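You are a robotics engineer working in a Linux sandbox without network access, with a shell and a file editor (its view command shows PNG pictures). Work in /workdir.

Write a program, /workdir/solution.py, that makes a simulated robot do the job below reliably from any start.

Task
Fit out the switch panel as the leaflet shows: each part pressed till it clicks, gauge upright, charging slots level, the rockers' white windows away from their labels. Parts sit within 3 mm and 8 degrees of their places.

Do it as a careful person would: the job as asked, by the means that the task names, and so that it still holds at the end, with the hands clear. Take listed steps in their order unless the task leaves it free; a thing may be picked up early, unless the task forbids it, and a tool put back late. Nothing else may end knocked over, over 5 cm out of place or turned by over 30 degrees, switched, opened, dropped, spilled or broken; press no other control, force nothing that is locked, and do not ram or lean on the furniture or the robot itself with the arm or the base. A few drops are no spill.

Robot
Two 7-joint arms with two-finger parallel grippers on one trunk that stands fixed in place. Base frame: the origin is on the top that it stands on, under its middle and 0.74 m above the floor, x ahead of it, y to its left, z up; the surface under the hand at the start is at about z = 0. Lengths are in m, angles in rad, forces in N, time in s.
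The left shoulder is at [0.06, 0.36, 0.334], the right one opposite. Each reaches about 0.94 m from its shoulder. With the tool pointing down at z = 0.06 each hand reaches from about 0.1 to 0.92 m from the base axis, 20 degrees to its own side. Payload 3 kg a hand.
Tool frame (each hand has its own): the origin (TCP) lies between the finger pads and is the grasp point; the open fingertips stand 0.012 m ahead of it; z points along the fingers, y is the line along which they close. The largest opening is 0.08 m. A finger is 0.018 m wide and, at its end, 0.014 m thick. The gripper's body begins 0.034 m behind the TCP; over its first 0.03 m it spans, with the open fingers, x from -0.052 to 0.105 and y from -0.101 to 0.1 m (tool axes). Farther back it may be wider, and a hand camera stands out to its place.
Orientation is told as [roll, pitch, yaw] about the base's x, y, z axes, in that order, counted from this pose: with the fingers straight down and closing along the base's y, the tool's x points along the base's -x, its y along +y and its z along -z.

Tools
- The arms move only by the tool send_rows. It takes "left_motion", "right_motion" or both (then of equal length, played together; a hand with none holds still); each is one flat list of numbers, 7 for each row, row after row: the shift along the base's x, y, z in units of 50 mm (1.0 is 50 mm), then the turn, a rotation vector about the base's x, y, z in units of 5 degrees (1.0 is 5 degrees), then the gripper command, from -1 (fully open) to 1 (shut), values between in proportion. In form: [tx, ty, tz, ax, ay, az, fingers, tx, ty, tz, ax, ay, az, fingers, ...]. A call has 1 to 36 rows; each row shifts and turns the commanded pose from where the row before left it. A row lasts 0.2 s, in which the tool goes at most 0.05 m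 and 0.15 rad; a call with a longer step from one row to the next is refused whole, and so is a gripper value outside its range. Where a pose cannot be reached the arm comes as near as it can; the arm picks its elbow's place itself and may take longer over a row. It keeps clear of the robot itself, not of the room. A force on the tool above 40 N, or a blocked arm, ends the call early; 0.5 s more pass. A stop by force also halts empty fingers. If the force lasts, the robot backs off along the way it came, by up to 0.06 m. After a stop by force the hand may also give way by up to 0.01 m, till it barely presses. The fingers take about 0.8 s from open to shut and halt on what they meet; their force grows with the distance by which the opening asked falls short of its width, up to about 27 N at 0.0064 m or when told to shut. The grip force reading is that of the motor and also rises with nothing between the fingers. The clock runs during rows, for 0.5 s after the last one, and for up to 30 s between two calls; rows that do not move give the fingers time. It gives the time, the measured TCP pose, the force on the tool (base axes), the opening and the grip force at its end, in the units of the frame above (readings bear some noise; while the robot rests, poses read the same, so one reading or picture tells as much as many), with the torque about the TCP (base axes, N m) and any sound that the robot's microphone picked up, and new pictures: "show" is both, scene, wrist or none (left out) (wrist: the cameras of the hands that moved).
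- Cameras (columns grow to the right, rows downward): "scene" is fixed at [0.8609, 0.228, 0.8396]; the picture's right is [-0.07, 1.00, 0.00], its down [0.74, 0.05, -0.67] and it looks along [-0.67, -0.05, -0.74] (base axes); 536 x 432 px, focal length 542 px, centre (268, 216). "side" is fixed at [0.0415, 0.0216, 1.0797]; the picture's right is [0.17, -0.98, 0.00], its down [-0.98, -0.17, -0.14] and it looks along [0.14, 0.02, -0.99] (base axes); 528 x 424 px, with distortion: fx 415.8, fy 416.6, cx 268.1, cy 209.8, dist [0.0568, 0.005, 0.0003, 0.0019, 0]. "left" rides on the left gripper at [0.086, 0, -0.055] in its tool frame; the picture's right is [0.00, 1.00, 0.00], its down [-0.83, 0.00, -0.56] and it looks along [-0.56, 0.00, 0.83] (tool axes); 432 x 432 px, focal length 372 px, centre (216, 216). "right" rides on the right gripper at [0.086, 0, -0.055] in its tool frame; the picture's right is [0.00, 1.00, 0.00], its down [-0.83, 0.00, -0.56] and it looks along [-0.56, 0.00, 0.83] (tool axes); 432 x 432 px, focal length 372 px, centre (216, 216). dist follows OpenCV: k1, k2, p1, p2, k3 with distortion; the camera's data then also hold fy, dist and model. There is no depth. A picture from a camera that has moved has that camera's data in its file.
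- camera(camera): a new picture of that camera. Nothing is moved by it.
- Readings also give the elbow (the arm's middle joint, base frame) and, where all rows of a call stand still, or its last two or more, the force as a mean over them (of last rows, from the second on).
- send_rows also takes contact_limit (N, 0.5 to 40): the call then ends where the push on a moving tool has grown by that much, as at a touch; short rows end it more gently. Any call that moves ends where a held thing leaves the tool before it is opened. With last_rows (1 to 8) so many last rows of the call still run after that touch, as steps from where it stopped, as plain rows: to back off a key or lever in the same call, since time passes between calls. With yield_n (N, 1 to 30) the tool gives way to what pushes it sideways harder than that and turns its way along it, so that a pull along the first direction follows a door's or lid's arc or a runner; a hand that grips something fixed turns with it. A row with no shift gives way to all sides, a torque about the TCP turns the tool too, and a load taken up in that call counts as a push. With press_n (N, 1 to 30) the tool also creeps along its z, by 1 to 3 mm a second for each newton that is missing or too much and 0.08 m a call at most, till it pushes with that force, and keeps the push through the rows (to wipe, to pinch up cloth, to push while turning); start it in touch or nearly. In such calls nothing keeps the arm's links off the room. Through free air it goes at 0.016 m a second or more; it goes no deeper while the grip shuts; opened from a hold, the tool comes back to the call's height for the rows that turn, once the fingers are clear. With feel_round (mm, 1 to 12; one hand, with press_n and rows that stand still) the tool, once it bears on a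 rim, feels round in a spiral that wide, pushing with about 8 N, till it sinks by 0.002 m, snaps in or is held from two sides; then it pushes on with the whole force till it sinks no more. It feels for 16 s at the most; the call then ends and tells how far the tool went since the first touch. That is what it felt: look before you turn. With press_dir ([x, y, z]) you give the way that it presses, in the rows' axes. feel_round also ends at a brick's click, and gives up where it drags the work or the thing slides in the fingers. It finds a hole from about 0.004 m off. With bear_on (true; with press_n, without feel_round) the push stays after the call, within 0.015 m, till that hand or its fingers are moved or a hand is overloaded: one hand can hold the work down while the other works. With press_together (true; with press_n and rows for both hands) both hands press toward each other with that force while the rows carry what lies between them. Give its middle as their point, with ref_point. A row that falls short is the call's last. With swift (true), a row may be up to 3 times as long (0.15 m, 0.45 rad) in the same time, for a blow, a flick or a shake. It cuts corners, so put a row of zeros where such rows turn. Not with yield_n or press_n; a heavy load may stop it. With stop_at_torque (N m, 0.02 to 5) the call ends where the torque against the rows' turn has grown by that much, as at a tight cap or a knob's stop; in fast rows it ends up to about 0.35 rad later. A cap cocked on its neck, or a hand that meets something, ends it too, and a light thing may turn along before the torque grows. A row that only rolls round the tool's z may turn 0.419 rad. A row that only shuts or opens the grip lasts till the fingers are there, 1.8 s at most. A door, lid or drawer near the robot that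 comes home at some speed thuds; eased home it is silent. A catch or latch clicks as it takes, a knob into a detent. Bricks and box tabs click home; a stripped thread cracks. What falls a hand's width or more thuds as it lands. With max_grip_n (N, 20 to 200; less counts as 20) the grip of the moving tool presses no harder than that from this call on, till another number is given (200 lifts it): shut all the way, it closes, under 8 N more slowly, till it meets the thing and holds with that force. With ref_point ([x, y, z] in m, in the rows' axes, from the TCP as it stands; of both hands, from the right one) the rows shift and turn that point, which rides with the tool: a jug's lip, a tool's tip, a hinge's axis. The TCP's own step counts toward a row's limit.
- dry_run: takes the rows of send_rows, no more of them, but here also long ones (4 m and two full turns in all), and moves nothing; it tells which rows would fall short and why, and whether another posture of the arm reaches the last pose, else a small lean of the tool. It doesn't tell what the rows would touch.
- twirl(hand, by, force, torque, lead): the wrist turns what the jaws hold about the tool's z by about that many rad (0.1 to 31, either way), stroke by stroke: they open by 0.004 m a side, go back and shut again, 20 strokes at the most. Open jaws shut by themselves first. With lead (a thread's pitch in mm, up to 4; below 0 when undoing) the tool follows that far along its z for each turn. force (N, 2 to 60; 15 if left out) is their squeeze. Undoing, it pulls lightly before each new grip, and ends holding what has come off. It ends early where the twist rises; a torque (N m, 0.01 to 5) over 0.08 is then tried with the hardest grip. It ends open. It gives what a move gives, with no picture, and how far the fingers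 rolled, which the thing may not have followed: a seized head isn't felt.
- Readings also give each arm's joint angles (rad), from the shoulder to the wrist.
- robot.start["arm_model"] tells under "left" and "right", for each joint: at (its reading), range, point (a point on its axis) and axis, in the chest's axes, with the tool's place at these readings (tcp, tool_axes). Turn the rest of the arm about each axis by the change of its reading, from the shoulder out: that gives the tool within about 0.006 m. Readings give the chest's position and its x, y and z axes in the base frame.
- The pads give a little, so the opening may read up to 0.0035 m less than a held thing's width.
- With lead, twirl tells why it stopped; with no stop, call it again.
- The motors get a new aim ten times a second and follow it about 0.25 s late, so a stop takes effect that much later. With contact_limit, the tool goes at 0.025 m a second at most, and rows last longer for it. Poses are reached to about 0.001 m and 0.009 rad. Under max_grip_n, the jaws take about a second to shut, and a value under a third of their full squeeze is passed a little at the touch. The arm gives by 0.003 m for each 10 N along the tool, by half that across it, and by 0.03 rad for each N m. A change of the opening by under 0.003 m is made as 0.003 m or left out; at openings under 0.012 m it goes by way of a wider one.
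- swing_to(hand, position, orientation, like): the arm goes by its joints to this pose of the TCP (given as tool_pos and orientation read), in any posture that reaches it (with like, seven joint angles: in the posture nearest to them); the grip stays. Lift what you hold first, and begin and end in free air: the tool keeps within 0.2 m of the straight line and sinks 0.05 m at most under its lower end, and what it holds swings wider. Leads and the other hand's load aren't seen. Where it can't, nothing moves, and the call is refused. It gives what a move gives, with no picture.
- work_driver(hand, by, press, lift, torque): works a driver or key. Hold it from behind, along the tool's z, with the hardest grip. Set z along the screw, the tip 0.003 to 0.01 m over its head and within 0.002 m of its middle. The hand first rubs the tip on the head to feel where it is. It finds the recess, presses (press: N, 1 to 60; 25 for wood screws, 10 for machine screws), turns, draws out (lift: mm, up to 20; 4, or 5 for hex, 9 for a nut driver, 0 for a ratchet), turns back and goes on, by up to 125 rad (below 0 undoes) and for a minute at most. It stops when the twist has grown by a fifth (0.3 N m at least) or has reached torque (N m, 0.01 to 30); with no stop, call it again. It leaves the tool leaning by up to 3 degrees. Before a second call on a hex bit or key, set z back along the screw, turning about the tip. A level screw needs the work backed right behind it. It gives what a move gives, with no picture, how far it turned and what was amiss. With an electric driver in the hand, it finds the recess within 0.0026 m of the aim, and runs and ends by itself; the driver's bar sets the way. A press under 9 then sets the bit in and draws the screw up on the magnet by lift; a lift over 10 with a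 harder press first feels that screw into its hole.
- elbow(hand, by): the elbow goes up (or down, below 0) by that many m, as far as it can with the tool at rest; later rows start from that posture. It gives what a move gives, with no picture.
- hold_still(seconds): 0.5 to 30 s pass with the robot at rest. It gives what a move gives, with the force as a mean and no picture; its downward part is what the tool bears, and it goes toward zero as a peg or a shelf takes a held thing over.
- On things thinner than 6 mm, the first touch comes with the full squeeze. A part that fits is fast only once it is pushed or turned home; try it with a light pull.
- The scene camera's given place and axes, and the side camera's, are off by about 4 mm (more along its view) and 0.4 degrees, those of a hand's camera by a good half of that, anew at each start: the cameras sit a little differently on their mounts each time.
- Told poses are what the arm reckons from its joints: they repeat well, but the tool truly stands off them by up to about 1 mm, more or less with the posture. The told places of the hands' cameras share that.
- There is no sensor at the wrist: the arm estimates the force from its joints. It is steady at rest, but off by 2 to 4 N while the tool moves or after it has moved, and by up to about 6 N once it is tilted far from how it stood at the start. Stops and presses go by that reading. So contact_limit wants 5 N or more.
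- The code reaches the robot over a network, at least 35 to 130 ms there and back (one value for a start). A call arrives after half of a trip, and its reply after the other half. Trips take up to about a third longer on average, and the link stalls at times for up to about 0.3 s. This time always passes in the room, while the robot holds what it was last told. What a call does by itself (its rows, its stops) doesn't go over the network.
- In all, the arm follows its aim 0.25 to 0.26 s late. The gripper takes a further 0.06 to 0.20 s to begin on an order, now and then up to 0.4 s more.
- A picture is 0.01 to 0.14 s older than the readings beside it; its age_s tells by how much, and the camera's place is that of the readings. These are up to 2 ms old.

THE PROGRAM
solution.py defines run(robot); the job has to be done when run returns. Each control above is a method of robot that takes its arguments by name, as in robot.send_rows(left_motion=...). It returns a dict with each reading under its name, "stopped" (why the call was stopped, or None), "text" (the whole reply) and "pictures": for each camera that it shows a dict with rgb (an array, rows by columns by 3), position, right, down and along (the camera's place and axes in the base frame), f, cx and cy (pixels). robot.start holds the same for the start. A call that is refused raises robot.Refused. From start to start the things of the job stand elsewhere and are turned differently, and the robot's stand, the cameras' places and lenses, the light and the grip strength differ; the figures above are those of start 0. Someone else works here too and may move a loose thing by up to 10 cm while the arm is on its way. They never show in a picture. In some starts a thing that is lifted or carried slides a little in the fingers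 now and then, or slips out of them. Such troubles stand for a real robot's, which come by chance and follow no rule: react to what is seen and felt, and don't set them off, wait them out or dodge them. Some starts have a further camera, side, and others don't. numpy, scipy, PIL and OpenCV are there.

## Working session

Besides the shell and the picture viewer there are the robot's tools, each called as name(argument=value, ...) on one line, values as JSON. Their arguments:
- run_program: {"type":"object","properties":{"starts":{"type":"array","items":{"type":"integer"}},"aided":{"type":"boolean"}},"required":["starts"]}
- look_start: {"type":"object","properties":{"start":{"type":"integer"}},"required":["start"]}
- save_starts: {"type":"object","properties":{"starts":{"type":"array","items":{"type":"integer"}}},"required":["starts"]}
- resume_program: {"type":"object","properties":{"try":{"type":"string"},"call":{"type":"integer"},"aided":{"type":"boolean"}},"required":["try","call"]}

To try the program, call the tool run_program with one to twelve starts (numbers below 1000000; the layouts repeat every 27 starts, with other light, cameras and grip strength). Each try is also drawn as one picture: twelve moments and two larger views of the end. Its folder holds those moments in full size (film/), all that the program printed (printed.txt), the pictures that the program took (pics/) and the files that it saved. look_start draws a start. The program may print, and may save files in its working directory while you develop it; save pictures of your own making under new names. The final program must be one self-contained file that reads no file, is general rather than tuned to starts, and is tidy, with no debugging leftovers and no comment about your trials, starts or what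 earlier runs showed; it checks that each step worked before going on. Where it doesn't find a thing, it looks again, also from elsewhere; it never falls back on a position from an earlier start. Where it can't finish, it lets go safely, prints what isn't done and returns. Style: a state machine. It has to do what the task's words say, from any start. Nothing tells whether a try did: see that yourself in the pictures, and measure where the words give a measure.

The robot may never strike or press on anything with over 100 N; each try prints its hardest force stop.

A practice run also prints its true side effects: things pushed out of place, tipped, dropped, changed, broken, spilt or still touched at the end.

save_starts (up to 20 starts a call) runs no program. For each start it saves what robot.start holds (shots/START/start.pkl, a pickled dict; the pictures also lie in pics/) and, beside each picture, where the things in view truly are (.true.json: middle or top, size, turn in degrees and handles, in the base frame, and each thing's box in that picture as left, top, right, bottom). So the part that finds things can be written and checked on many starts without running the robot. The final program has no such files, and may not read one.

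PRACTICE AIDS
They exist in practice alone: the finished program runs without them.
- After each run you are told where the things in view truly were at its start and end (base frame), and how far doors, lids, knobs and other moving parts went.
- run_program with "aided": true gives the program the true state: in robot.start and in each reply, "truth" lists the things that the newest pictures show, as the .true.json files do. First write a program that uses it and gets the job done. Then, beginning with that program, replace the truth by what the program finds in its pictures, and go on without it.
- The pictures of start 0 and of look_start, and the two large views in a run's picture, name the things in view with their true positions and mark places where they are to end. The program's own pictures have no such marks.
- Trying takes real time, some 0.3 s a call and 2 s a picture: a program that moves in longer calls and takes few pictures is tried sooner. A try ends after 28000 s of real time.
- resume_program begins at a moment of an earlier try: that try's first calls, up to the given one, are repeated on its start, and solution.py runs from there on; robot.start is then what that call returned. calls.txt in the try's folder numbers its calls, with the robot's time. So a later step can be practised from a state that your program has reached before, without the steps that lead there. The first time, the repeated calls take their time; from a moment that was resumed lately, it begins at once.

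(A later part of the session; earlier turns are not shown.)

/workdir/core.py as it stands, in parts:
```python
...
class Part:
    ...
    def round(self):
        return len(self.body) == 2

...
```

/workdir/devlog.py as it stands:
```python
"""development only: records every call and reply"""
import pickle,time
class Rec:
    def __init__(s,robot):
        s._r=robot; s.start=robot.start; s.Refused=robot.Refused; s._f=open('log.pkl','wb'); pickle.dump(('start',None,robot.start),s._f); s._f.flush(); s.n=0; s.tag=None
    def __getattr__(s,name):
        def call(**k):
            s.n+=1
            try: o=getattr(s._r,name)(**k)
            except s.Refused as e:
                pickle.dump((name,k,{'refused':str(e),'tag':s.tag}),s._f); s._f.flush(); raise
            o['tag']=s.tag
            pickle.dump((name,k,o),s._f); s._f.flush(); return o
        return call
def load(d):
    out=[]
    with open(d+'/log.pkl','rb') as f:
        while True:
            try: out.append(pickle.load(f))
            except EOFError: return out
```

```bash
cd /workdir; export OPENBLAS_NUM_THREADS=1; cat > t111.py <<'E'
import sys,devlog,numpy as np,glob,re,os
# all presses: force before the snap step, stop text
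rows=[]
for d in sorted(glob.glob('runs/0[23]*_start*')):
    if not os.path.exists(d+'/log.pkl'): continue
    try: L=devlog.load(d)
    except Exception as e: continue
    for i,(name,k,o) in enumerate(L):
        if name=='send_rows' and o.get('heard') and ('snap' in str(o['heard']) or 'click' in str(o['heard'])):
            h='left' if 'left_motion' in k else 'right'
            m=np.array(k[h+'_motion']).reshape(-1,7)
            prev=[L[j][2] for j in range(i-4,i) if h+'_contact_force' in L[j][2]]
            print(d[5:],i,h[0],(m[:,:3].sum(0)*50).round(1)[2],[round(p[h+'_contact_force'][2]) for p in prev],round(o[h+'_contact_force'][2]),'z',[round(p[h+'_tool_pos'][2]*1e3,1) for p in prev[-2:]],round(o[h+'_tool_pos'][2]*1e3,1),'w',o[h+'_width'],(o.get('stopped') or '')[:200])
E
python t111.py > o1.txt; wc -l o1.txt; grep -c stopped o1.txt; grep stopped o1.txt | cut -c1-260; python - <<'E'
import devlog
L=devlog.load('runs/039_start38')
print(L[512][2]['text']); print(L[512][1])
E
```

```text
365 o1.txt
11
023_start39 481 l -2.2 [0, 6, 7] 3 z [73.8, 73.7] 72.5 w 0.0359 stopped in row 1 (left hand): the force on the tool passed its limit at 40 N (the readings are from after the stop); the commanded pose is now the measured one
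023_start48 863 l -19.0 [-2, -2, -2] 0 z [120.9, 94.3] 79.4 w 0.0 stopped in row 1 (left hand): the force on the tool changed by as much as was asked; the commanded pose now lies on the row's line, as far along as the tool got
032_start104 91 l -30.5 [0, 0] -4 z [99.7, 99.7] 70.8 w 0.054 stopped in row 21 (left hand): the force on the tool changed by as much as was asked; the commanded pose now lies on the row's line, as far along as the tool got
032_start79 372 r -2.2 [-1, 5, 9, 14] -1 z [69.0, 69.0] 68.1 w 0.0328 stopped in row 1 (right hand): the force on the tool passed its limit at 40 N (the readings are from after the stop); the commanded pose is now the measured one
034_start131 428 r -19.0 [0, 0, -1] -1 z [120.3, 94.6] 80.8 w 0.0 stopped in row 1 (right hand): the force on the tool changed by as much as was asked; the commanded pose now lies on the row's line, as far along as the tool got
034_start64 543 l -2.2 [29, 31, 35, 39] 3 z [79.4, 79.4] 79.1 w 0.0 stopped in row 1 (left hand): the force on the tool passed its limit at 43 N (the readings are from after the stop); the commanded pose is now the measured one
034_start67 627 l -19.0 [-1, -1, 0] -2 z [121.9, 95.9] 81.6 w 0.0 stopped in row 1 (left hand): the force on the tool changed by as much as was asked; the commanded pose now lies on the row's line, as far along as the tool got
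034_start89 520 r -19.0 [-3, -3, -4] -4 z [118.6, 94.5] 80.3 w 0.0 stopped in row 1 (right hand): the force on the tool changed by as much as was asked; the commanded pose now lies on the row's line, as far along as the tool got
038_start34 601 l -19.0 [-1, 0, 2] 0 z [125.1, 93.9] 80.0 w 0.0 stopped in row 1 (left hand): the force on the tool changed by as much as was asked; the commanded pose now lies on the row's line, as far along as the tool got
038_start36 638 l -19.0 [-1, -1, 0] -1 z [122.6, 94.4] 80.9 w 0.0 stopped in row 1 (left hand): the force on the tool changed by as much as was asked; the commanded pose now lies on the row's line, as far along as the tool got
039_start38 512 r -2.2 [1, 2, 4, 11] -3 z [75.1, 74.9] 74.1 w 0.036 stopped in row 1 (right hand): the force on the tool passed its limit at 113 N (the readings are from after the stop); the commanded pose is now the measured one
clock: 797.5
left_tool_pos: [0.2135, 0.7535, 0.5033]
left_orientation: [0.028, -0.032, 0.402]
left_contact_force: [-1.6, -1.6, 1.7]
left_moment: [0.09, -0.16, -0.08]
left_width: 0.0525
left_finger_force: 0.1
left_joint angles: [-1.155, -0.452, -0.035, 2.101, -0.012, 1.45, -0.784]
left_elbow: [0.0322, 0.303, 0.6542]
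right_tool_pos: [0.1327, 0.0758, 0.0741]
right_orientation: [-0.005, -0.23, 3.098]
right_contact_force: [1.1, 0.0, -3.4]
right_moment: [-0.15, -0.14, -0.11]
right_width: 0.036
right_finger_force: 26.7
right_joint angles: [0.293, 0.475, 0.934, 2.545, -0.412, 0.407, -1.525]
right_elbow: [0.2211, -0.2421, 0.593]
right joints allow a turn about the tool's z of: [4.189, -2.618]
chest position: [-0.0, -0.0001, 0.334]
chest axes: [[1.0, 0.0, 0.0], [0.0, 1.0, 0.0], [0.0, 0.0, 1.0]]
heard: snap
stops so far: 1, the hardest at 113 N
stopped in row 1 (right hand): the force on the tool passed its limit at 113 N (the readings are from after the stop); the commanded pose is now the measured one
{'right_motion': [0.0014999999999998348, -0.002399999999999902, -0.04399999999999987, 0.0, 0.0, 0.0, 1.0]}
```

```bash
cd /workdir; export OPENBLAS_NUM_THREADS=1; cat > t112.py <<'E'
import sys,devlog,numpy as np,glob,re,os
from scipy.spatial.transform import Rotation as R
rows=[]
for d in sorted(glob.glob('runs/0[23]*_start*')):
    if not os.path.exists(d+'/log.pkl'): continue
    try: L=devlog.load(d)
    except Exception as e: continue
    for i,(name,k,o) in enumerate(L):
        if name=='send_rows' and o.get('heard') and ('snap' in str(o['heard']) or 'click' in str(o['heard'])):
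            h='left' if 'left_motion' in k else 'right'
            m=np.array(k[h+'_motion']).reshape(-1,7)
            p=[L[j][2] for j in range(i-4,i) if h+'_contact_force' in L[j][2]][-1]
            dp=(np.array(o[h+'_tool_pos'])-p[h+'_tool_pos'])*1e3
            da=(R.from_euler('xyz',o[h+'_orientation'])*R.from_euler('xyz',p[h+'_orientation']).inv()).magnitude()
            rows.append((d[5:],i,(m[:,:3].sum(0)*50)[2],p[h+'_contact_force'][2],*dp,da,o[h+'_width'],'limit at' in str(o.get('stopped')),p[h+'_moment'],o[h+'_moment'],np.round(o[h+'_tool_pos'],3),np.round(o[h+'_orientation'],2)))
import pickle; pickle.dump(rows,open('v/snaps.pkl','wb'))
A=np.array([r[2:10] for r in rows],float)
s=(A[:,0]>-5)&(A[:,6]>0.01)
print(s.sum())
for w in np.unique((A[s,6]*1e3).round()):
    t=s&((A[:,6]*1e3).round()==w)
    print(w,t.sum(),'Fprev',np.percentile(A[t,1],[5,50,95]).round(1),'dz',np.percentile(A[t,4],[5,50,95]).round(1),'lat',np.percentile(np.hypot(A[t,2],A[t,3]),[5,50,95]).round(1),'ang',np.percentile(A[t,5],[5,50,95]).round(3))
for r in rows:
    if r[9]: print(r)
E
python t112.py
```

```text
339
20.0 47 Fprev [10.8 16.  22.2] dz [-1.4 -1.1 -0.6] lat [0.1 0.4 0.7] ang [0.    0.002 0.006]
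24.0 1 Fprev [17.1 17.1 17.1] dz [-0.8 -0.8 -0.8] lat [0.2 0.2 0.2] ang [0.006 0.006 0.006]
25.0 38 Fprev [12.1 17.7 21. ] dz [-1.7 -1.  -0.8] lat [0.1 0.4 0.6] ang [0.    0.002 0.005]
26.0 1 Fprev [19.8 19.8 19.8] dz [-2. -2. -2.] lat [0.4 0.4 0.4] ang [0.002 0.002 0.002]
31.0 14 Fprev [13.4 16.3 19.7] dz [-1.2 -1.1 -0.7] lat [0.2 0.4 0.7] ang [0.001 0.003 0.005]
32.0 25 Fprev [ 6.1 14.4 20.1] dz [-2.  -1.1 -0.7] lat [0.2 0.6 0.7] ang [0.    0.002 0.004]
33.0 40 Fprev [ 7.8 14.8 19.3] dz [-1.3 -1.1 -0.8] lat [0.1 0.5 0.9] ang [0.    0.003 0.005]
34.0 28 Fprev [11.2 16.3 21.5] dz [-1.3 -1.  -0.7] lat [0.3 0.4 0.7] ang [0.001 0.002 0.005]
35.0 16 Fprev [ 0.9 16.2 20.2] dz [-1.3 -1.  -0.7] lat [0.2 0.5 0.7] ang [0.001 0.002 0.003]
36.0 86 Fprev [ 6.9 15.4 20. ] dz [-1.3 -1.  -0.7] lat [0.1 0.5 0.7] ang [0.001 0.004 0.007]
54.0 25 Fprev [11.4 16.4 21. ] dz [-1.5 -1.  -0.7] lat [0.2 0.4 0.9] ang [0.001 0.003 0.005]
55.0 18 Fprev [12.1 17.7 21.6] dz [-1.6 -1.1 -0.9] lat [0.1 0.5 0.6] ang [0.    0.002 0.005]
('023_start39', 481, np.float64(-2.1999999999999935), 7.2, np.float64(-0.20000000000003348), np.float64(1.2999999999999992), np.float64(-1.2000000000000066), 0.0036055508594387276, 0.0359, True, [0.31, 0.09, -0.15], [0.39, 0.31, 0.04], array([ 0.29 , -0.008,  0.072]), array([-0.  ,  0.  ,  1.52]))
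('032_start79', 372, np.float64(-2.2000000000000006), 14.1, np.float64(-0.09999999999998899), np.float64(-1.0000000000000009), np.float64(-0.9000000000000119), 0.002828426889043724, 0.0328, True, [-0.13, 0.14, -0.09], [-0.13, 0.12, -0.01], array([0.124, 0.087, 0.068]), array([ 0. , -0.2,  3. ]))
('034_start64', 543, np.float64(-2.2000000000000006), 38.6, np.float64(-0.09999999999998899), np.float64(0.1000000000000445), np.float64(-0.2999999999999947), 0.006999999999999998, 0.0, True, [-0.31, -0.02, 0.07], [-0.11, -0.02, 0.08], array([ 0.275, -0.258,  0.079]), array([-0.  ,  0.08, -1.4 ]))
('039_start38', 512, np.float64(-2.1999999999999935), 10.6, np.float64(0.20000000000000573), np.float64(-0.999999999999987), np.float64(-0.7999999999999952), 0.004509630855908533, 0.036, True, [-0.07, 0.14, -0.02], [-0.15, -0.14, -0.11], array([0.133, 0.076, 0.074]), array([-0.  , -0.23,  3.1 ]))
```

```bash
cd /workdir; cat src/a_head.py | sed -n 1,40p; cat src/b2_parts.py
```

```text
"""Fit out the switch panel with two arms.

A state machine (class Job, at the end) surveys the bench with the hand cameras and then takes the
parts in the leaflet's order. A standing part is picked by its head. A lying one is picked by its
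body and handed to the other hand, which takes its head. The part and its hole are measured in one
picture, and the part is lowered, pressed till it clicks and checked.

Poses are 4 x 4 matrices in the base frame. Lengths are in m, angles in rad, forces in N.
"""
import contextlib
import functools
import itertools
from dataclasses import dataclass, replace

import cv2
import numpy as np
from scipy import ndimage
from scipy.optimize import linear_sum_assignment
from scipy.spatial.transform import Rotation

MM = 0.001
DEG = np.pi / 180


class Setback(Exception):
    """A step did not work; the state machine decides how to go on."""
    burden = 1.0  # how much of the patience for a part it uses up
    aversion = 4.0  # what later plans pay for trying the same move again


class Refusal(Setback):
    """A move cannot be made as it was planned, and was not begun."""
    burden, aversion = 0.25, 15.0


class Bump(Setback):
    """A hand met something where there should have been free air."""
    aversion = 12.0


# ==================================================================================== the hand

CAMERA_MOUNT = shift(0.086, 0, -0.055) @ turn("y", -34.25 * DEG) @ turn("z", 90 * DEG)
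TIP = 12 * MM  # how far the fingertips stand ahead of the tool's origin
WIDEST = 80 * MM


class Fingertips:
    """The clean edges of the fully opened black fingertips, in the tool frame. They tell how the camera sits."""
    LINES = MM * np.array([[(9, 41.75, 9), (9, 48.1, 9.05)], [(-9, 41.25, -5.7), (-9, 48.1, -5.9)], [(9, 49.25, 7.4), (9, 49.45, -4.9)],
                           [(7, 47.6, -6.9), (-7, 47.5, -6.9)], [(-9, 40.4, -5.9), (-9, 40.15, 0)]])

    def outline(self, eye):
        starts, ends = np.vstack([self.LINES, self.LINES * [1, -1, 1]]).transpose(1, 0, 2)
        return np.linspace(starts, ends, 8).reshape(-1, 3), np.tile(unit(ends - starts), (8, 1))


def hand_boxes(opening):
    """Low and high corners of the hand's boxes in the tool frame; the last four are the fingers."""
    half = opening / 2 / MM
    boxes = [[(-32, -102, -126), (32, 102, -34)], [(-52, -25, -75), (-30, 25, -34)],
             [(65, -22, -85), (108, 22, -34)], [(30, -22, -126), (80, 22, -60)]]
    for wide, thick, back, front in [(10.5, 27, -34, -8), (9, 15, -8, 12)]:
        boxes += [[(-wide, half, back), (wide, half + thick, front)], [(-wide, -half - thick, back), (wide, -half, front)]]
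    return MM * np.array(boxes)


@functools.lru_cache(None)
def hand_points(opening_mm):
    """Points on the hand's body and on its fingers, in the tool frame."""
    clouds = []
    for (low, high), spacing in zip(hand_boxes(opening_mm * MM), [10 * MM] * 4 + [5 * MM] * 4):
        grid = np.stack(np.meshgrid(*[np.linspace(a, b, 2 + int((b - a) / spacing)) for a, b in zip(low, high)]), -1).reshape(-1, 3)
        clouds.append(grid[((grid == low) | (grid == high)).any(1)])
    return np.vstack(clouds[:4]), np.vstack(clouds[4:])


@functools.lru_cache(None)
def hand_solids(opening_mm):
    return [Solid(None, [(z, *(high - low)[:2] / 2) for z in (low[2], high[2])], (low + high)[:2] / 2)
            for low, high in hand_boxes(opening_mm * MM) / MM]


def hand_gap(points, opening):
    """The least distance of points, given in the tool frame, from the hand."""
    low, high = hand_boxes(opening).transpose(1, 0, 2)[:, :, None]
    return np.linalg.norm(np.maximum(np.maximum(low - points, points - high), 0), axis=2).min()


# ======================================================================== the panel and its parts

HUES = {"red": 0, "blue": 121, "teal": 178, "green": -144, "yellow": -78, "wood": -53}  # in degrees, of the tints
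PAINTS = ["black", "grey", "white", *HUES]
PANEL_TOP = 51 * MM
ROCKER_COLOURS = ["red", "green", "blue", "yellow"]
ROCKER_COLUMNS = [-84, -28, 28, 84]
ROCKER_ROW, LABEL_ROW, ROUND_ROW = -28, -63, 36

# The panel's frame: origin in the middle of its top, x along it, y from the labels to the round holes.
PANEL = Shape(
    Solid("wood", [(-51, 130, 75), (0, 130, 75)]),
    Solid("black", [(0.05, 24.1)], (-86, ROUND_ROW)), Solid("black", [(0.05, 14.1)], (-15, ROUND_ROW)),
    Solid("black", [(0.05, 12.6)], (40, ROUND_ROW)), Solid("black", [(0.05, 12.1, 12.1)], (96, ROUND_ROW)),
    *[Solid("black", [(0.05, 10.6, 18.6)], (x, ROCKER_ROW)) for x in ROCKER_COLUMNS],
    *[Solid(None, [(0.05, 21.75, 7.2)], (x, LABEL_ROW)) for x in ROCKER_COLUMNS], spacing=2.5 * MM, lowest_edge=-MM)


@dataclass(eq=False)
class Grasp:
    tool: np.ndarray  # the tool's pose in the part's frame
    width: float
    kind: str  # "head": fit for seating the part, "body": for handing it over, "rough": only for shifting it on the bench
    cost: float


@dataclass(eq=False)
class Part:
    """A part's frame has z along its axis and its origin on the face that comes to rest on the seat."""
    name: str
    paint: str  # the paint by which it is spotted
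    shape: Shape
    head: tuple  # where it is held for seating, in mm: the fingertips' height, then radius or half x and half y
    body: tuple  # where else it is held: the lower end's height, then the same
    seat: np.ndarray = None  # its place in the panel's frame
    turns: tuple = (0,)  # the turns in degrees about its axis by which it may be seated
    depth: float = None  # how far it travels into its seat
    marks: tuple = None  # what tells its turn: 1 for light or -1 for dark marks, the face's height and strokes, in mm
    pose: np.ndarray = None  # where it rests; None while it is held or lost
    last_place: np.ndarray = None  # where it was when it got lost
    leans: bool = False
    searches_in_vain: int = 0
    marks_read: bool = False
    seated: bool = False

    @property
    def round(self):
        return len(self.body) == 2

    @property
    def has_stem(self):
        """Whether it goes into a hole; if not, it has a bore that goes onto a shaft."""
        return self.shape.corners[:, 2].min() < 0

    def rests(self):
        """The poses in which it can lie on the bench, but for place and heading."""
        tilts = np.arange(0, 360, 0.5) * DEG
        rests = []
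        for roll in (0,) if self.body[1] == self.body[-1] else (0, 90 * DEG):
            poses = turn("y", tilts) @ turn("z", roll) @ shift(*-self.shape.cloud.mean(0))
            heights = -carry(poses, self.shape.corners)[..., 2].min(1)
            steady = np.flatnonzero(heights == ndimage.minimum_filter1d(heights, 61, mode="wrap"))
            for index in steady[tilts[steady] <= np.pi]:
                if roll == 0 or 0 < tilts[index] < np.pi:
                    rests.append(shift(z=heights[index]) @ poses[index])
        return rests

    def grasps(self):
        """The proper ways to hold it: by the head from above, and across the body."""
        grasps = []
        for roll in range(0, 360, 10 if self.round else 90):
            about = turn("z", roll * DEG)
            head_width, body_width = (2 * MM * (zone[1] if roll % 180 else zone[-1]) for zone in (self.head, self.body))
            for pitch in np.array([0, -9, 9, -18, 18, -27, 27]) * DEG:
                height = self.head[0] * MM + TIP * np.cos(pitch) + 9 * MM * abs(np.sin(pitch))
                grasps.append(Grasp(about @ shift(z=height) @ turn("y", pitch) @ DOWN, head_width, "head", 5 * abs(pitch) + 20 * head_width))
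            for pitch, flip in itertools.product(np.array([82, 70, 94, 106, 118, 130, 160, 180]) * DEG, (0, np.pi)):
                tool = about @ shift(z=(self.body[0] + 7.5) * MM) @ turn("y", pitch) @ shift(z=(8 if self.round else 10) * MM)
                grasps.append(Grasp(tool @ DOWN @ turn("z", flip), body_width, "body", 1.5 * abs(pitch - 85 * DEG)))
        return [grasp for grasp in grasps if hand_gap(carry(inverse(grasp.tool), self.shape.cloud), grasp.width + 3 * MM) > 0.3 * MM]

    def rough_grasp(self, tool):
        """The grasp that the fingers get if they shut at about this pose, or None if they would glance off."""
        x, y, z = carry(inverse(tool), self.shape.cloud).T
        sure, possible = ((abs(x) < 8.5 * MM + more) & (z < TIP - 1.5 * MM + more) for more in (-2 * MM, 2 * MM))
        if sure.sum() > 20 and z.min() > -28 * MM:
            low, high = y[possible].min(), y[possible].max()
            slope = max(y[sure].min() - low, high - y[sure].max()) / (4 * MM)
            if slope < (0.35 if self.round else 0.55) and high - low < WIDEST - 10 * MM:
                return Grasp(tool @ shift(y=(low + high) / 2), high - low, "rough", 5 * slope + 3 * ramp(TIP - z[sure].min(), 9 * MM, 4 * MM))


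def stem(paint, length, *half, lead=2.4):
    """The piece of a part that goes through the panel, with a tapered lead."""
    return Solid(paint, [(-length, *np.subtract(half, 0.7 * lead)), (lead - length, *half), (0, *half)])


def leaflet_parts():
    """The parts in the leaflet's order. The rockers get their seats when the labels have been read."""
    any_turn = tuple(range(0, 360, 15))
    ticks = [21 * np.array([np.cos(angle), np.sin(angle)] * 2) for angle in np.linspace(-45, 225, 21) * DEG]
    needle, figures = (2, 2, -14, -14), [(-2, 9, -2, 14), (2, 9, 2, 14), (7.5, -9, 7.5, -5), (12, -9, 12, -5), (-8, -13, 8, -13)]
    slots, window = [(-6, y, 6, y) for y in (-4.7, 4.7)], [(-5, y, 5, y) for y in (9, 11, 13)]
    gauge = Shape(stem("black", 28, 23.95, lead=2.85), Solid("grey", [(0, 28), (8.5, 28), (11.2, 26.4)]), Solid("white", [(11.25, 24.05)]))
    charging = Shape(stem("black", 30, 14.05), Solid("teal", [(0, 18), (9.2, 18), (11.2, 16.6)]))
    power = Shape(stem("grey", 30, 12.6), Solid("white", [(0, 16.55), (10.55, 16.55)]), Solid(None, [(10.6, 10.25)]))
    dimmer = Shape(stem("black", 22.35, 12.1, 12.1), Solid("grey", [(0, 16.9, 16.9), (8.75, 16.9, 16.9)]),
                   Solid("grey", [(8.75, 2.95), (20.3, 2.95), (21.75, 1.5)]))
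    knob = Shape(Solid("black", [(0, 12.9), (17.9, 12.9), (20, 11.4)]))
    parts = [
        Part("gauge", "white", gauge, (3, 28), (-28, 24), shift(-86 * MM, ROUND_ROW * MM), (0,), 28 * MM, (-1, 11.2, [needle, *ticks, *figures])),
        Part("charging outlet", "teal", charging, (3, 18), (-30, 14), shift(-15 * MM, ROUND_ROW * MM), (0, 180), 30 * MM, (1, 11.2, slots)),
        Part("power outlet", "white", power, (3, 16.6), (-30, 12.6), shift(40 * MM, ROUND_ROW * MM), any_turn, 30 * MM),
        Part("dimmer", "black", dimmer, (2.7, 17, 17), (-22.4, 12.1, 12.1), shift(96 * MM, ROUND_ROW * MM), (0, 90, 180, 270), 22.4 * MM),
        Part("knob", "black", knob, (7, 12.9), (-5, 12.9), shift(96 * MM, ROUND_ROW * MM, 9.5 * MM), any_turn, 12 * MM)]
    for colour in ROCKER_COLOURS:
        rocker = Shape(stem("black", 26.5, 10.5, 18.7), Solid("black", [(0, 12.9, 21.9), (3.55, 12.9, 21.9)]),
                       Solid(colour, [(3.55, 8.9, 16.85), (4.55, 10.5, 18.45), (13.65, 10.5, 18.45), (14.8, 9.35, 17.3)]))
        parts.append(Part(colour + " rocker", colour, rocker, (6, 10.5, 18.45), (-26.5, 10.5, 18.7), depth=26.5 * MM, marks=(1, 14.8, window)))
    return parts
```

```bash
cd /workdir; cat src/j_plan.py
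```

```text
# ==================================================================================== planning

RISE = 0.06  # how far over its goal a hand stops for a look
LOWEST_OFFER = 0.12  # the least height for a hand-over
HAND_OVER_COST, EASY_COST = 6, 8
MIDDLE = np.array([0.34, 0, 0])  # both arms work well about this place


@dataclass
class Move:
    """An arm's way to a pose at which it takes or leaves a part, and its opening on the way."""
    arm: Arm
    grasp: Grasp
    way: Way
    opening: float
    cost: float
    short: float = 0  # how far short of its seat the part has to be let go, for lack of room

    @property
    def tool(self):
        return self.way.path[-1]

    @property
    def rise(self):
        return self.way.path[-2][2, 3] - self.tool[2, 3]

    def resembles(self, arm, tool):
        return arm is self.arm and np.all(np.less(gap(self.tool, tool), (0.02, 25 * DEG)))


@dataclass
class Meeting:
    """A hand-over: the giver's way to hold the part out, and the taker's move."""
    offer: Way
    take: Move
    cost: float


def cheapest(options, work_out, tries=80):
    """The cheapest result of working out options (least cost, ...), tried in the order of their least costs."""
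    best = None
    for option in sorted(options, key=lambda option: option[0]):
        if best and (option[0] > best.cost - 0.5 or tries <= 0):
            break
        result = work_out(*option)
        tries -= 1
        if result and (not best or result.cost < best.cost):
            best = result
    return best


def hands_gap(tool, opening, other_tool, other_opening):
    return hand_gap(carry(inverse(other_tool) @ tool, np.vstack(hand_points(round(opening / MM)))), other_opening)


class Planner:
    """Plans for one part, on the bench as it is known now. Snags are the tool poses of failed moves, with their aversions."""

    def __init__(self, bench, arms, part, snags):
        self.bench, self.arms, self.part, self.snags = bench, arms, part, snags
        self.relief = bench.relief(without=part)
        self.seatings, self.meetings = {}, {}

    def snag_cost(self, tools):
        """What tool poses cost for resembling those at which something went wrong."""
        nearness = [aversion * np.exp(-(((tools - T) * [2, 2, 2, 30]) ** 2).sum((-1, -2))) for T, aversion in self.snags]
        return sum(nearness, np.zeros(tools.shape[:-2]))

    def way_down(self, arm, tool, opening, load, rise):
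        """A way that ends by going straight down to the tool pose from so high over it, or None."""
        hover = shift(z=rise) @ tool
        descents = [find_way(arm, [hover, tool], self.relief, stance, from_gate=False) for stance in arm.other.stances(tool[:3, 3])]
        if not any(descents):
            return None
        other_q = min(filter(None, descents), key=lambda descent: descent.cost).other_q
        outward, inward = (unit(v * [1, 1, 0]) for v in (hover[:3, 3] - arm.chain.shoulder, MIDDLE - hover[:3, 3]))
        for out, towards_middle in (0, 0), (0.1, 0), (0, 0.12), (0.1, 0.12), (0.06, 0), (0.15, 0), (0.06, 0.06), (0.06, 0.2), (0.12, -0.1):
            gate = shift(*(out * outward + towards_middle * inward)) @ hover
            gate = shift(z=max(0.03, 0.02 - self.relief.spare(gate, opening, TRANSIT, load)[0])) @ gate
            if self.relief.spare(along([gate, hover], 0.01)[0], opening, TIGHT, load).min() > 0:
                way = find_way(arm, [gate, hover, tool], self.relief, other_q)
                if way:
                    return way

    def openings(self, tool, width):
        """The openings with which the fingers fit round a width at a tool pose, with their costs; the best first."""
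        for room, play, cost in (EASY, 16 * MM, 0), (EASY, 10 * MM, 1), (TIGHT, 16 * MM, 2.5), (TIGHT, 8 * MM, 3.5):
            if self.relief.spare(tool, width + play, room)[0] > 0:
                yield width + play, cost

    def seating(self, arm, grasp, hold, like=None):
        """The move that puts the held part into its seat, or None. It can be asked to be like an earlier move."""
        def work_out(cost, tool, opening, short, rise):
            key = arm, rise, *np.round(tool[:3].ravel() + 1e-6, 3)
            if key not in self.seatings:
                self.seatings[key] = self.way_down(arm, tool, opening, carry(hold, self.part.shape.cloud[::3]), self.part.depth + rise)
            way = self.seatings[key]
            return way and Move(arm, grasp, way, opening, cost + way.cost, short)

        options = []
        for angle in self.part.turns if grasp.kind == "head" else ():
            tool = self.bench.panel @ self.part.seat @ turn("z", angle * DEG) @ inverse(hold)
            for short in (0, 8 * MM) if not like or like.resembles(arm, tool) else ():
                fits = next(self.openings(shift(z=max(3 * MM, short)) @ tool, grasp.width), None)
                if fits:
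                    cost = fits[1] / 2 + self.snag_cost(tool) + short / MM
                    options += [(cost, tool, fits[0], short, 0.035), (cost + 3, tool, fits[0], short, 0.015)]
                    break
        return cheapest(options, work_out)

    def can_seat(self):
        return any(self.seating(arm, grasp, inverse(grasp.tool)) for grasp in self.part.grasps for arm in self.arms)

    def takings(self, giver, hold, width):
        """The head grasps that the giver's hand leaves room for, with their least costs."""
        giving = inverse(hold)
        for grasp in self.part.grasps:
            if grasp.kind == "head":
                room = hands_gap(giving, width, grasp.tool, grasp.width + 14 * MM)
                camera_behind_giver = max(0, -grasp.tool[:3, 0] @ giving[:3, 2])
                if room > 3 * MM:
                    yield grasp.cost + 3 * camera_behind_giver + 3 * ramp(room, 15 * MM, 3 * MM), grasp

    def offers(self, giver, hold, width, load):
        """Poses in which to hold the part out, low over the bench, its head towards the taker and both hands leaning alike."""
        x, y, z = -inverse(hold)[:3, 2]
        for ahead, across, bearing, lean in itertools.product((0, 0.07, -0.06), (0, -0.08, 0.08), (0, -30, 30, -55, 55), (0, -15, 15)):
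            T = (shift(*MIDDLE) @ shift(ahead, across) @ turn("z", (bearing - 90 * giver.outward) * DEG) @ turn("y", np.arccos(z) / 2 + lean * DEG)
                 @ turn("z", np.pi - np.arctan2(y, x)))
            lowest = max(LOWEST_OFFER, 0.02 - self.relief.spare(T @ inverse(hold), width, TRANSIT, load)[0])
            for height in lowest, lowest + 0.07:
                yield 8 * (abs(ahead) + abs(across)) + abs(bearing) / 50 + abs(lean) / 20 + 25 * (height - LOWEST_OFFER), shift(z=height) @ T

    def meeting(self, giver, grasp, hold):
        """The hand-over after which the other hand can seat the part, or None."""
        taker, load = giver.other, carry(hold, self.part.shape.cloud[::3])
        seatings = functools.lru_cache(None)(lambda head: self.seating(taker, head, inverse(head.tool)))
        takings = list(self.takings(giver, hold, grasp.width))

        def take(T, offer, cost, head):
            path = [T @ head.tool @ shift(z=-back) for back in (0.16, RISE, 0)]
            opening = min(head.width + 14 * MM, WIDEST)
            if seatings(head) and self.relief.spare(path, opening, EASY).min() > 0.02:
                way = find_way(taker, path, self.relief, offer.postures[-1], hands_meet=True)
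                return way and Move(taker, head, way, opening, cost + way.cost + seatings(head).cost + self.snag_cost(path[-1]))

        def meet(cost, T):
            offer = find_way(giver, [T @ inverse(hold) @ shift(z=-back) for back in (0.1, 0, 0)], self.relief, taker.parked)
            move = offer and cheapest(takings, functools.partial(take, T, offer), 8)
            return move and Meeting(offer, move, cost + offer.cost + move.cost)

        if any(seatings(head) for _, head in sorted(takings, key=lambda taking: taking[0])):
            least = min(cost for cost, _ in takings)
            return cheapest([(least + cost, T) for cost, T in self.offers(giver, hold, grasp.width, load)], meet, 8)

    def retake(self, giver, T, like):
        """The head grasp for the part as it is seen held out at T, nearly by the planned move; or None."""
        options = [(gap(like.tool, T @ grasp.tool)[1], grasp) for _, grasp in self.takings(giver, giver.hold, giver.grasp.width)]
        for angle, grasp in sorted(options, key=lambda option: option[0]):
            if like.resembles(like.arm, T @ grasp.tool) and self.seating(like.arm, grasp, inverse(grasp.tool)):
                return grasp

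    def sequel_cost(self, arm, grasp):
        """What it costs to get the part from this grasp into its seat; None if that cannot be done."""
        hold = inverse(grasp.tool)
        if grasp.kind == "head":
            seating = self.seating(arm, grasp, hold)
            return seating and seating.cost
        key = (arm, *np.round(np.r_[grasp.tool[2], grasp.width] + 1e-6, 3)) if self.part.round and not self.part.marks else (arm, grasp)
        if key not in self.meetings:
            self.meetings[key] = self.meeting(arm, grasp, hold)
        return self.meetings[key] and self.meetings[key].cost

    def reach_for(self, T, grasp, like):
        """The moves, one for each arm that can, which put the open fingers round the part resting at T."""
        tool, cloud = T @ grasp.tool, carry(inverse(grasp.tool), self.part.shape.cloud[::2])
        passing = (cloud - np.arange(0, 0.035, 0.005)[:, None, None] * tool[2, :3]).reshape(-1, 3)
        fits = []
        for opening, cost in self.openings(tool, grasp.width):
            room = hand_gap(passing, opening)
            fits += [(cost + 5 * ramp(room, 3 * MM, 1.5 * MM), opening)] if room > 1.5 * MM else []
            if room > 3 * MM:
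                break
        just_over = carry(T, self.part.shape.corners)[:, 2].max() - tool[2, 3] + 0.024
        for arm in self.arms if fits else ():
            cost, opening = min(fits)
            for rise, extra in ((RISE, 0), (just_over, 3)) if not like or like.resembles(arm, tool) else ():
                way = self.way_down(arm, tool, opening, cloud, rise)
                if way:
                    yield Move(arm, grasp, way, opening, grasp.cost + cost + extra + way.cost)
                    break

    def hopeful(self, tools, like):
        """Which tool poses pass a quick test of the hand against the bench and the robot's fixed parts."""
        chain = self.arms[0].chain
        fixed, hand = np.vstack([POST] + [arm.chain.foot for arm in self.arms]), chain.ball_links == 8
        body = carry(np.float32(tools), np.float32(hand_points(0)[0][::13]))
        keep = np.flatnonzero((body[..., 2] > self.relief.widened(TIGHT[2])[cells(body)]).all(1) & (tools[:, 2, 2] < -0.45))
        keep = keep[ball_gap(carry(tools[keep], chain.ball_centres[hand]), chain.ball_radii[hand], fixed[:, :3], fixed[:, 3]) > BODY_GAP]
        return [index for index in keep if not like or like.resembles(like.arm, tools[index])]

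    def pick(self, T, like=None, tries=16):
        """The move that picks the part at T so that it can be seated, or None."""
        def work_out(least, grasp):
            moves = [(move, self.sequel_cost(move.arm, grasp)) for move in self.reach_for(T, grasp, like)]
            moves = [replace(move, cost=move.cost + least - grasp.cost + sequel) for move, sequel in moves if sequel is not None]
            return min(moves, key=lambda move: move.cost, default=None)

        tools = T @ np.array([grasp.tool for grasp in self.part.grasps])
        rolls = abs(tools[:, 2, 1])
        costs = [grasp.cost + HAND_OVER_COST * (grasp.kind == "body") for grasp in self.part.grasps] + 6 * rolls + self.snag_cost(tools)
        return cheapest([(costs[index], self.part.grasps[index]) for index in self.hopeful(tools, like) if rolls[index] < 0.3], work_out, tries)

    def rough_pick(self, T, like=None):
        """A move that gets hold of the part at T somehow, to shift it on the bench; or None.

        Tool poses are drawn at random. Until one works with ease, more are drawn: half anew, half round those that came the nearest.
        """
        def draw(count):
            draws = random.triangular([-np.pi, -0.9, -0.5, -1.2, -1.2], 0, [np.pi, 1.4, 0.5, 1.2, 1.2], (count, 5))
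            draws[:, 0] = random.uniform(-np.pi, np.pi, count)
            if like:
                draws[:, :3] = Rotation.from_matrix((like.tool @ DOWN)[:3, :3]).as_euler("ZYX") + 0.1 * random.normal(size=(count, 3))
            return draws

        def work_out(least, index):
            grasp = self.part.rough_grasp(inverse(T) @ tools[index])
            if grasp:
                lacks[index] = max(0, -self.relief.spare(T @ grasp.tool, grasp.width + 8 * MM, TIGHT)[0])
            moves = self.reach_for(T, grasp, like) if lacks[index] == 0 else ()
            return min((replace(move, cost=move.cost + least) for move in moves), key=lambda move: move.cost, default=None)

        middle, top = carry(T, self.part.shape.middle), carry(T, self.part.shape.corners)[:, 2].max()
        random, found, reach = self.arms[0].random, [], max(10 * MM, 0.45 * self.part.shape.radius)
        draws = draw(20000)
        for _ in range(6):
            yaw, pitch, roll, aside, rise = draws.T
            tools = turn("z", yaw) @ turn("y", pitch) @ turn("x", roll) @ DOWN
            tools[:, :3, 3] = middle + reach * aside[:, None] * tools[:, :3, 0]
            tools[:, 2, 3] += 0.7 * (top - middle[2]) + reach * rise
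            costs = abs(pitch) / (25 * DEG) + abs(roll) / (7 * DEG) + 2 * abs(aside) + abs(rise) + self.snag_cost(tools)
            lacks = np.ones(len(tools))
            hopeful = np.array(self.hopeful(tools, like), int)
            hopeful = np.r_[hopeful[np.argsort(costs[hopeful])][:200], random.permutation(hopeful)[:200]]
            found += filter(None, [cheapest([(costs[index], index) for index in set(hopeful)], work_out, 60 + 340 * bool(found))])
            if any(move.cost < EASY_COST for move in found) or not len(hopeful):
                break
            nearest = hopeful[np.argsort((lacks + costs * 0.3 * MM)[hopeful] + random.uniform(0, 5 * MM, len(hopeful)))[:40]]
            draws = np.vstack([draw(15000), draws[random.choice(nearest, 3000)] + random.normal(size=(3000, 5)) * [0.12, 0.15, 0.09, 0.25, 0.25]])
        return min(found, key=lambda move: move.cost, default=None)

    def free_spots(self):
        """Bare places on the bench, those with much room and near the middle first."""
        room, airy = (ndimage.distance_transform_edt(self.relief.widened(1) < height) * CELL for height in (3 * MM, 50 * MM))
        places = cell_points()
        merit = np.minimum(room, 0.055) + 0.4 * np.minimum(airy, 0.12) - 0.12 * np.linalg.norm((places - MIDDLE) * [1.5, 1, 0], axis=2)
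        for centre, radius in ROBOT_FEET:
            merit -= 0.5 * np.maximum(radius + 0.1 - np.linalg.norm(places[..., :2] - centre, axis=2), 0)
        peaks = (merit == widen(merit, 12)) & (room > self.part.shape.radius + 4 * MM) & (places[..., 0] > 0.12)
        return places[peaks][np.argsort(-merit[peaks])[:8]]

    def laying(self, arm, grasp, hold):
        """The move that lays the held part down, if possible where it can be picked for seating; or None.

        Where the hand cannot bring it into a steady pose, it is set down as it hangs, to topple as it may.
        """
        def awkwardness(rest):
            tool = rest @ inverse(hold)
            return (carry(tool, hand)[:, 2].min() < 0.5 * MM, np.arccos(-tool[2, 2]) - 40 * DEG * (rest[2, 2] > 0.99))

        hand, load = np.vstack(hand_points(round(grasp.width / MM) + 8)), carry(hold, self.part.shape.cloud[::3])
        spins = turn("z", np.arange(0, 360, 5 if self.part.round else 90) * DEG)
        rests = np.concatenate([rest @ spins[::1 if self.part.body[1] == self.part.body[-1] else 2] for rest in self.part.rests])
        hanging = shift(z=MM + np.vstack([hand, load])[:, 2].max()) @ DOWN @ hold
        moves = []
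        for rest, (rank, spot) in itertools.product((min(rests, key=awkwardness), hanging), enumerate(self.free_spots())):
            if any(move.cost < 15 + 2 * rank or rest is hanging for move in moves):
                break
            for T in shift(*spot) @ turn("z", np.arange(0, 360, 30) * DEG) @ rest:
                tool = T @ inverse(hold)
                fits = next(self.openings(shift(z=2 * MM) @ tool, grasp.width), None)
                way = fits and self.way_down(arm, tool, fits[0], load, RISE)
                if way:
                    sequel = rest is not hanging and self.pick(T, tries=0)
                    cost = rank + fits[1] + way.cost + self.snag_cost(tool) + (sequel.cost if sequel else 100)
                    moves.append(Move(arm, grasp, way, fits[0], cost))
        return min(moves, key=lambda move: move.cost, default=None)
```

```bash
cd /workdir; export OPENBLAS_NUM_THREADS=1; python - <<'E'
import pickle,numpy as np
rows=pickle.load(open('v/snaps.pkl','rb'))
for r in rows:
    p=r[12]
    if np.hypot(p[0],p[1])<0.2: print(r[0],r[1],np.round(r[3:9],3),r[9],p,r[13],r[10],r[11])
E
ls runs/039_start38/pics | sed -n '1,400p' | grep -E "^(49|50|51|52)" ; cat runs/039_start38/printed.txt | tail -30
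```

```text
022_start45 99 [ 1.71e+01  0.00e+00  6.00e-01 -1.10e+00  6.00e-03  5.50e-02] False [0.112 0.004 0.068] [ 0.01 -0.3   2.64] [0.02, 0.19, 0.01] [0.0, 0.2, 0.01]
022_start45 133 [ 1.2    0.4   -0.4   -1.2    0.003  0.035] False [0.185 0.005 0.066] [ 0.   -0.    2.98] [0.06, 0.1, 0.12] [-0.13, 0.07, 0.08]
022_start45 779 [ 1.5e+01  7.0e-01  2.0e-01 -1.0e+00  2.0e-03  3.6e-02] False [ 0.166 -0.059  0.071] [-0.02 -0.38  0.02] [-0.26, 0.17, 0.01] [-0.2, 0.2, 0.04]
022_start45 1001 [ 1.04e+01  1.00e-01  3.00e-01 -1.00e+00  3.00e-03  2.00e-02] False [ 0.11  -0.059  0.072] [ 0.02  0.46 -1.56] [-0.15, 0.11, -0.14] [-0.16, 0.1, -0.14]
023_start48 92 [ 1.31e+01 -2.00e-01  9.00e-01 -7.00e-01  4.00e-03  5.40e-02] False [0.135 0.043 0.067] [-0.    0.16 -0.3 ] [0.29, 0.11, -0.16] [0.47, 0.1, -0.21]
023_start48 794 [ 4.0e-01 -1.0e-01  6.0e-01 -1.2e+00  1.0e-03  3.6e-02] False [ 0.167 -0.033  0.07 ] [ 0.03 -0.02  2.85] [0.18, 0.0, 0.01] [0.34, 0.12, -0.03]
023_start48 863 [-1.70e+00  1.00e-01  1.40e+00 -1.49e+01  1.00e-03  0.00e+00] False [ 0.115 -0.016  0.079] [-0.   -0.06  2.84] [0.15, 0.11, -0.13] [0.17, -0.24, 0.02]
032_start79 235 [ 1.95e+01 -3.00e-01 -5.00e-01 -6.00e-01  1.00e-03  3.10e-02] False [0.184 0.078 0.066] [-0.  -0.  -0.4] [-0.03, 0.27, 0.16] [-0.05, 0.35, 0.18]
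032_start79 372 [ 1.41e+01 -1.00e-01 -1.00e+00 -9.00e-01  3.00e-03  3.30e-02] True [0.124 0.087 0.068] [ 0.  -0.2  3. ] [-0.13, 0.14, -0.09] [-0.13, 0.12, -0.01]
032_start79 407 [ 1.26e+01  0.00e+00  0.00e+00 -7.00e-01  4.00e-03  2.50e-02] False [0.126 0.084 0.082] [-0.   -0.3  -2.06] [-0.12, 0.2, 0.02] [-0.16, 0.15, 0.07]
038_start34 128 [ 9.0e+00 -5.0e-01 -4.0e-01 -1.1e+00  2.0e-03  5.5e-02] False [ 0.137 -0.017  0.067] [0.   0.   2.63] [-0.06, 0.25, -0.07] [-0.07, 0.22, -0.02]
038_start34 1007 [ 5.9e+00  0.0e+00  6.0e-01 -1.1e+00  4.0e-03  2.0e-02] False [ 0.15  -0.079  0.071] [-0.04  0.16  1.75] [-0.13, -0.13, -0.12] [-0.13, -0.13, -0.14]
038_start38 378 [14.4   -0.6   -0.4   -0.7    0.     0.032] False [0.171 0.011 0.067] [-0.01  0.02 -2.68] [-0.11, 0.1, 0.01] [-0.17, 0.21, 0.07]
039_start38 293 [ 1.51e+01 -4.00e-01 -5.00e-01 -1.50e+00  2.00e-03  3.20e-02] False [0.172 0.012 0.066] [ 0.02 -0.03 -3.01] [0.0, -0.06, 0.01] [0.0, -0.07, 0.07]
039_start38 380 [ 1.31e+01 -4.00e-01 -6.00e-01 -1.30e+00  2.00e-03  3.30e-02] False [0.115 0.014 0.068] [-0.01 -0.16  3.1 ] [-0.2, 0.04, 0.02] [-0.32, 0.02, 0.01]
039_start38 418 [ 2.15e+01  2.00e-01  4.00e-01 -1.70e+00  1.00e-03  2.50e-02] False [0.116 0.014 0.081] [ 0.   -0.32  2.47] [0.08, -0.21, 0.01] [0.22, 0.05, 0.02]
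039_start38 512 [ 1.06e+01  2.00e-01 -1.00e+00 -8.00e-01  5.00e-03  3.60e-02] True [0.133 0.076 0.074] [-0.   -0.23  3.1 ] [-0.07, 0.14, -0.02] [-0.15, -0.14, -0.11]
495_right.json
495_right.png
497_right.json
497_right.png
508_left.json
508_left.png
527_left.json
527_left.png
528_right.json
528_right.png
Setback: the left arm was stopped on its way out: stopped in row 5 (left hand): the held thing left the tool; the commanded pose is now the measured one.
Setback: the gauge slipped out of the left hand.
gauge: clicked, 0.3 mm and 0.2 degrees from its place
charging outlet: clicked, 1.4 mm and 0.5 degrees from its place
power outlet: clicked, 0.9 mm and 0.3 degrees from its place
dimmer: clicked, 0.8 mm and 0.8 degrees from its place
knob: clicked, 0.2 mm and 0.4 degrees from its place
red rocker: clicked, 1.1 mm and 1.1 degrees from its place
green rocker: clicked, 0.8 mm and 1.1 degrees from its place
blue rocker: clicked, 1.3 mm and 0.8 degrees from its place
Setback: the yellow rocker slipped out of the right hand.
yellow rocker: clicked, 0.8 mm and 0.3 degrees from its place
All parts are fitted and have clicked.
```

```bash
cd /workdir; export OPENBLAS_NUM_THREADS=1; ls runs/039_start38/pics | sort -n | awk -F_ '$1>=440 && $1<=500' | grep png | tr '\n' ' '; ls runs/039_start38/fit | tail -80 | tr '\n' ' '; sed -n 1,200p runs/039_start38/trace.txt | grep -n -A12 -B12 "^ *50[0-9]\|^ *51[0-9]" | cut -c1-200 | head -60
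```

```text
440_left.png 451_left.png 455_left.png 466_left.png 478_right.png 495_right.png 497_right.png 0228_align_pan.jpg 0237_check_cha.jpg 0237_check_pan.jpg 0246_inspect_pow.jpg 0264_hand_over_pow.jpg 0268_hand_over_pow.jpg 0280_sight_pan.jpg 0280_sight_pow.jpg 0284_align_pan.jpg 0284_align_pow.jpg 0286_align_pan.jpg 0286_align_pow.jpg 0288_align_pan.jpg 0288_align_pow.jpg 0297_check_pan.jpg 0297_check_pow.jpg 0308_inspect_dim.jpg 0333_inspect_dim.jpg 0354_hand_over_dim.jpg 0358_hand_over_dim.jpg 0372_sight_dim.jpg 0372_sight_pan.jpg 0376_align_dim.jpg 0376_align_pan.jpg 0384_check_dim.jpg 0384_check_pan.jpg 0397_inspect_kno.jpg 0408_sight_kno.jpg 0408_sight_pan.jpg 0412_align_kno.jpg 0412_align_pan.jpg 0422_check_kno.jpg 0422_check_pan.jpg 0434_inspect_red.jpg 0462_inspect_red.jpg 0482_hand_over_red.jpg 0486_hand_over_red.jpg 0499_sight_pan.jpg 0499_sight_red.jpg 0503_align_pan.jpg 0503_align_red.jpg 0516_check_pan.jpg 0516_check_red.jpg 0525_inspect_gre.jpg 0547_hand_over_gre.jpg 0551_hand_over_gre.jpg 0565_sight_gre.jpg 0565_sight_pan.jpg 0569_align_gre.jpg 0569_align_pan.jpg 0571_align_gre.jpg 0571_align_pan.jpg 0573_align_gre.jpg 0573_align_pan.jpg 0575_align_gre.jpg 0575_align_pan.jpg 0583_check_gre.jpg 0583_check_pan.jpg 0592_inspect_blu.jpg 0614_inspect_blu.jpg 0633_hand_over_blu.jpg 0637_hand_over_blu.jpg 0649_sight_blu.jpg 0649_sight_pan.jpg 0653_align_blu.jpg 0653_align_pan.jpg 0655_align_blu.jpg 0655_align_pan.jpg 0666_check_blu.jpg 0666_check_pan.jpg 0673_inspect_yel.jpg 0776_inspect_yel.jpg 0796_hand_over_yel.jpg 0800_hand_over_yel.jpg 0815_sight_pan.jpg 0815_sight_yel.jpg 0819_align_pan.jpg 0819_align_yel.jpg 0829_check_pan.jpg 0829_check_yel.jpg 147-468 t=736/971 decide [red rocker]
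148-468 t=736/972 hold_out [red rocker] right head 4.5
149-480 t=757/1002 hand_over [red rocker]
150-      fit red ro m 0.60 moved [ 1.5  0.2 -0.6] [-0.1  0.5 -0.1] truth-err [-0.5 -0.   0.6] tilt 67/67 yaw 89/89.0
151-      fit red ro m 0.61 moved [ 1.4  0.4 -1.1] [-0.3 -1.1 -0.6] truth-err [-0.7  0.4  0.5] tilt 69/67 yaw 88/89.0
152-      fit red ro m 0.58 moved [0.1 0.  0. ] [-0.1 -0.1 -0.2] truth-err [-0.4 -0.3  0.6] tilt 68/67 yaw 89/89.0
153-      fit red ro m 0.59 moved [-0.   0.2 -0.6] [-0.  -2.1 -0.3] truth-err [-0.6  0.3  0.4] tilt 70/67 yaw 89/89.0
154-491 t=768/1021 decide [red rocker]
155-491 t=768/1021 carry_to_seat [red rocker] right head 2.5
156-498 t=781/1036 sight [red rocker]
157-      fit red ro m 0.84 moved [-1.9  0.6  3.9] [-0.   4.8 -0.1] truth-err [-1.7  0.1 -0. ] tilt 5/4 yaw 177/177.0
158-      fit panel m 1.00 moved [ 0.4 -0.   1.1] [0.1 0.2 0.1] truth-err [-0.8 -1.   0.9] tilt 0/0 yaw 177/177.0
159:502 t=784/1042 align [red rocker]
160-      fit red ro m 0.86 moved [0.3 0.  0.3] [0.  0.3 0. ] truth-err [-1.8  0.1 -0.4] tilt 1/1 yaw 177/177.0
161-      fit panel m 0.98 moved [-0.4  0.   1. ] [0.1 0.1 0. ] truth-err [-0.5 -1.   0.6] tilt 0/0 yaw 177/177.0
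162:503 t=784/1044 lower [red rocker]
163:508 t=794/1057 press [red rocker]
164:515 t=801/1067 check [red rocker]
165-      fit panel m 1.00 moved [0.3 0.4 0.7] [0.1 0.1 0. ] truth-err [-0.8 -0.4  0.4] tilt 0/0 yaw 177/177.0
166-      fit red ro m 0.68 moved [ 0.8  0.  -0.8] [-0.   1.   0.3] truth-err [-2.  -0.1 -1. ] tilt 1/0 yaw 177/177.0
167:517 t=803/1070 choose [red rocker]
168:517 t=803/1076 approach [green rocker] right body 17.6
169-524 t=818/1090 inspect [green rocker]
170-      fit green  m 0.90 moved [-0.2 -1.4 -0.5] [-0.2 -0.1  0.2] truth-err [-0.4 -1.6 -0.2] tilt 85/84 yaw -84/-83.0
171-525 t=818/1092 pick [green rocker] right body 17.6
172-531 t=826/1101 decide [green rocker]
173-531 t=826/1101 hold_out [green rocker] left head 5.4
174-545 t=850/1129 hand_over [green rocker]
175-      fit green  m 0.71 moved [ 1.9 -0.6 -0.6] [-0.3 -3.  -0.1] truth-err [-0.7 -1.   0.9] tilt 56/56 yaw -91/-90.0
176-      fit green  m 0.65 moved [ 0.1 -0.  -0.1] [-0.  -0.2  0.1] truth-err [-0.8 -0.8  0.9] tilt 56/56 yaw -91/-90.0
177-      fit green  m 0.64 moved [ 0.1 -0.  -0.1] [-0.  -0.2  0.1] truth-err [-0.8 -0.8  0.9] tilt 56/56 yaw -91/-90.0
178-556 t=860/1142 decide [green rocker]
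179-556 t=860/1142 carry_to_seat [green rocker] left head 2.5
180-564 t=873/1154 sight [green rocker]
```

```bash
cd /workdir; python - <<'E'
import cv2,numpy as np
ims=[cv2.imread('runs/039_start38/fit/'+n) for n in ['0503_align_pan.jpg','0503_align_red.jpg','0516_check_pan.jpg','0516_check_red.jpg']]
print([i.shape for i in ims])
ims=[cv2.resize(i,(640,640)) for i in ims]
cv2.imwrite('v/a.png',np.vstack([np.hstack(ims[:2]),np.hstack(ims[2:])]))
E
```

```text
[(864, 864, 3), (864, 864, 3), (864, 864, 3), (864, 864, 3)]
```

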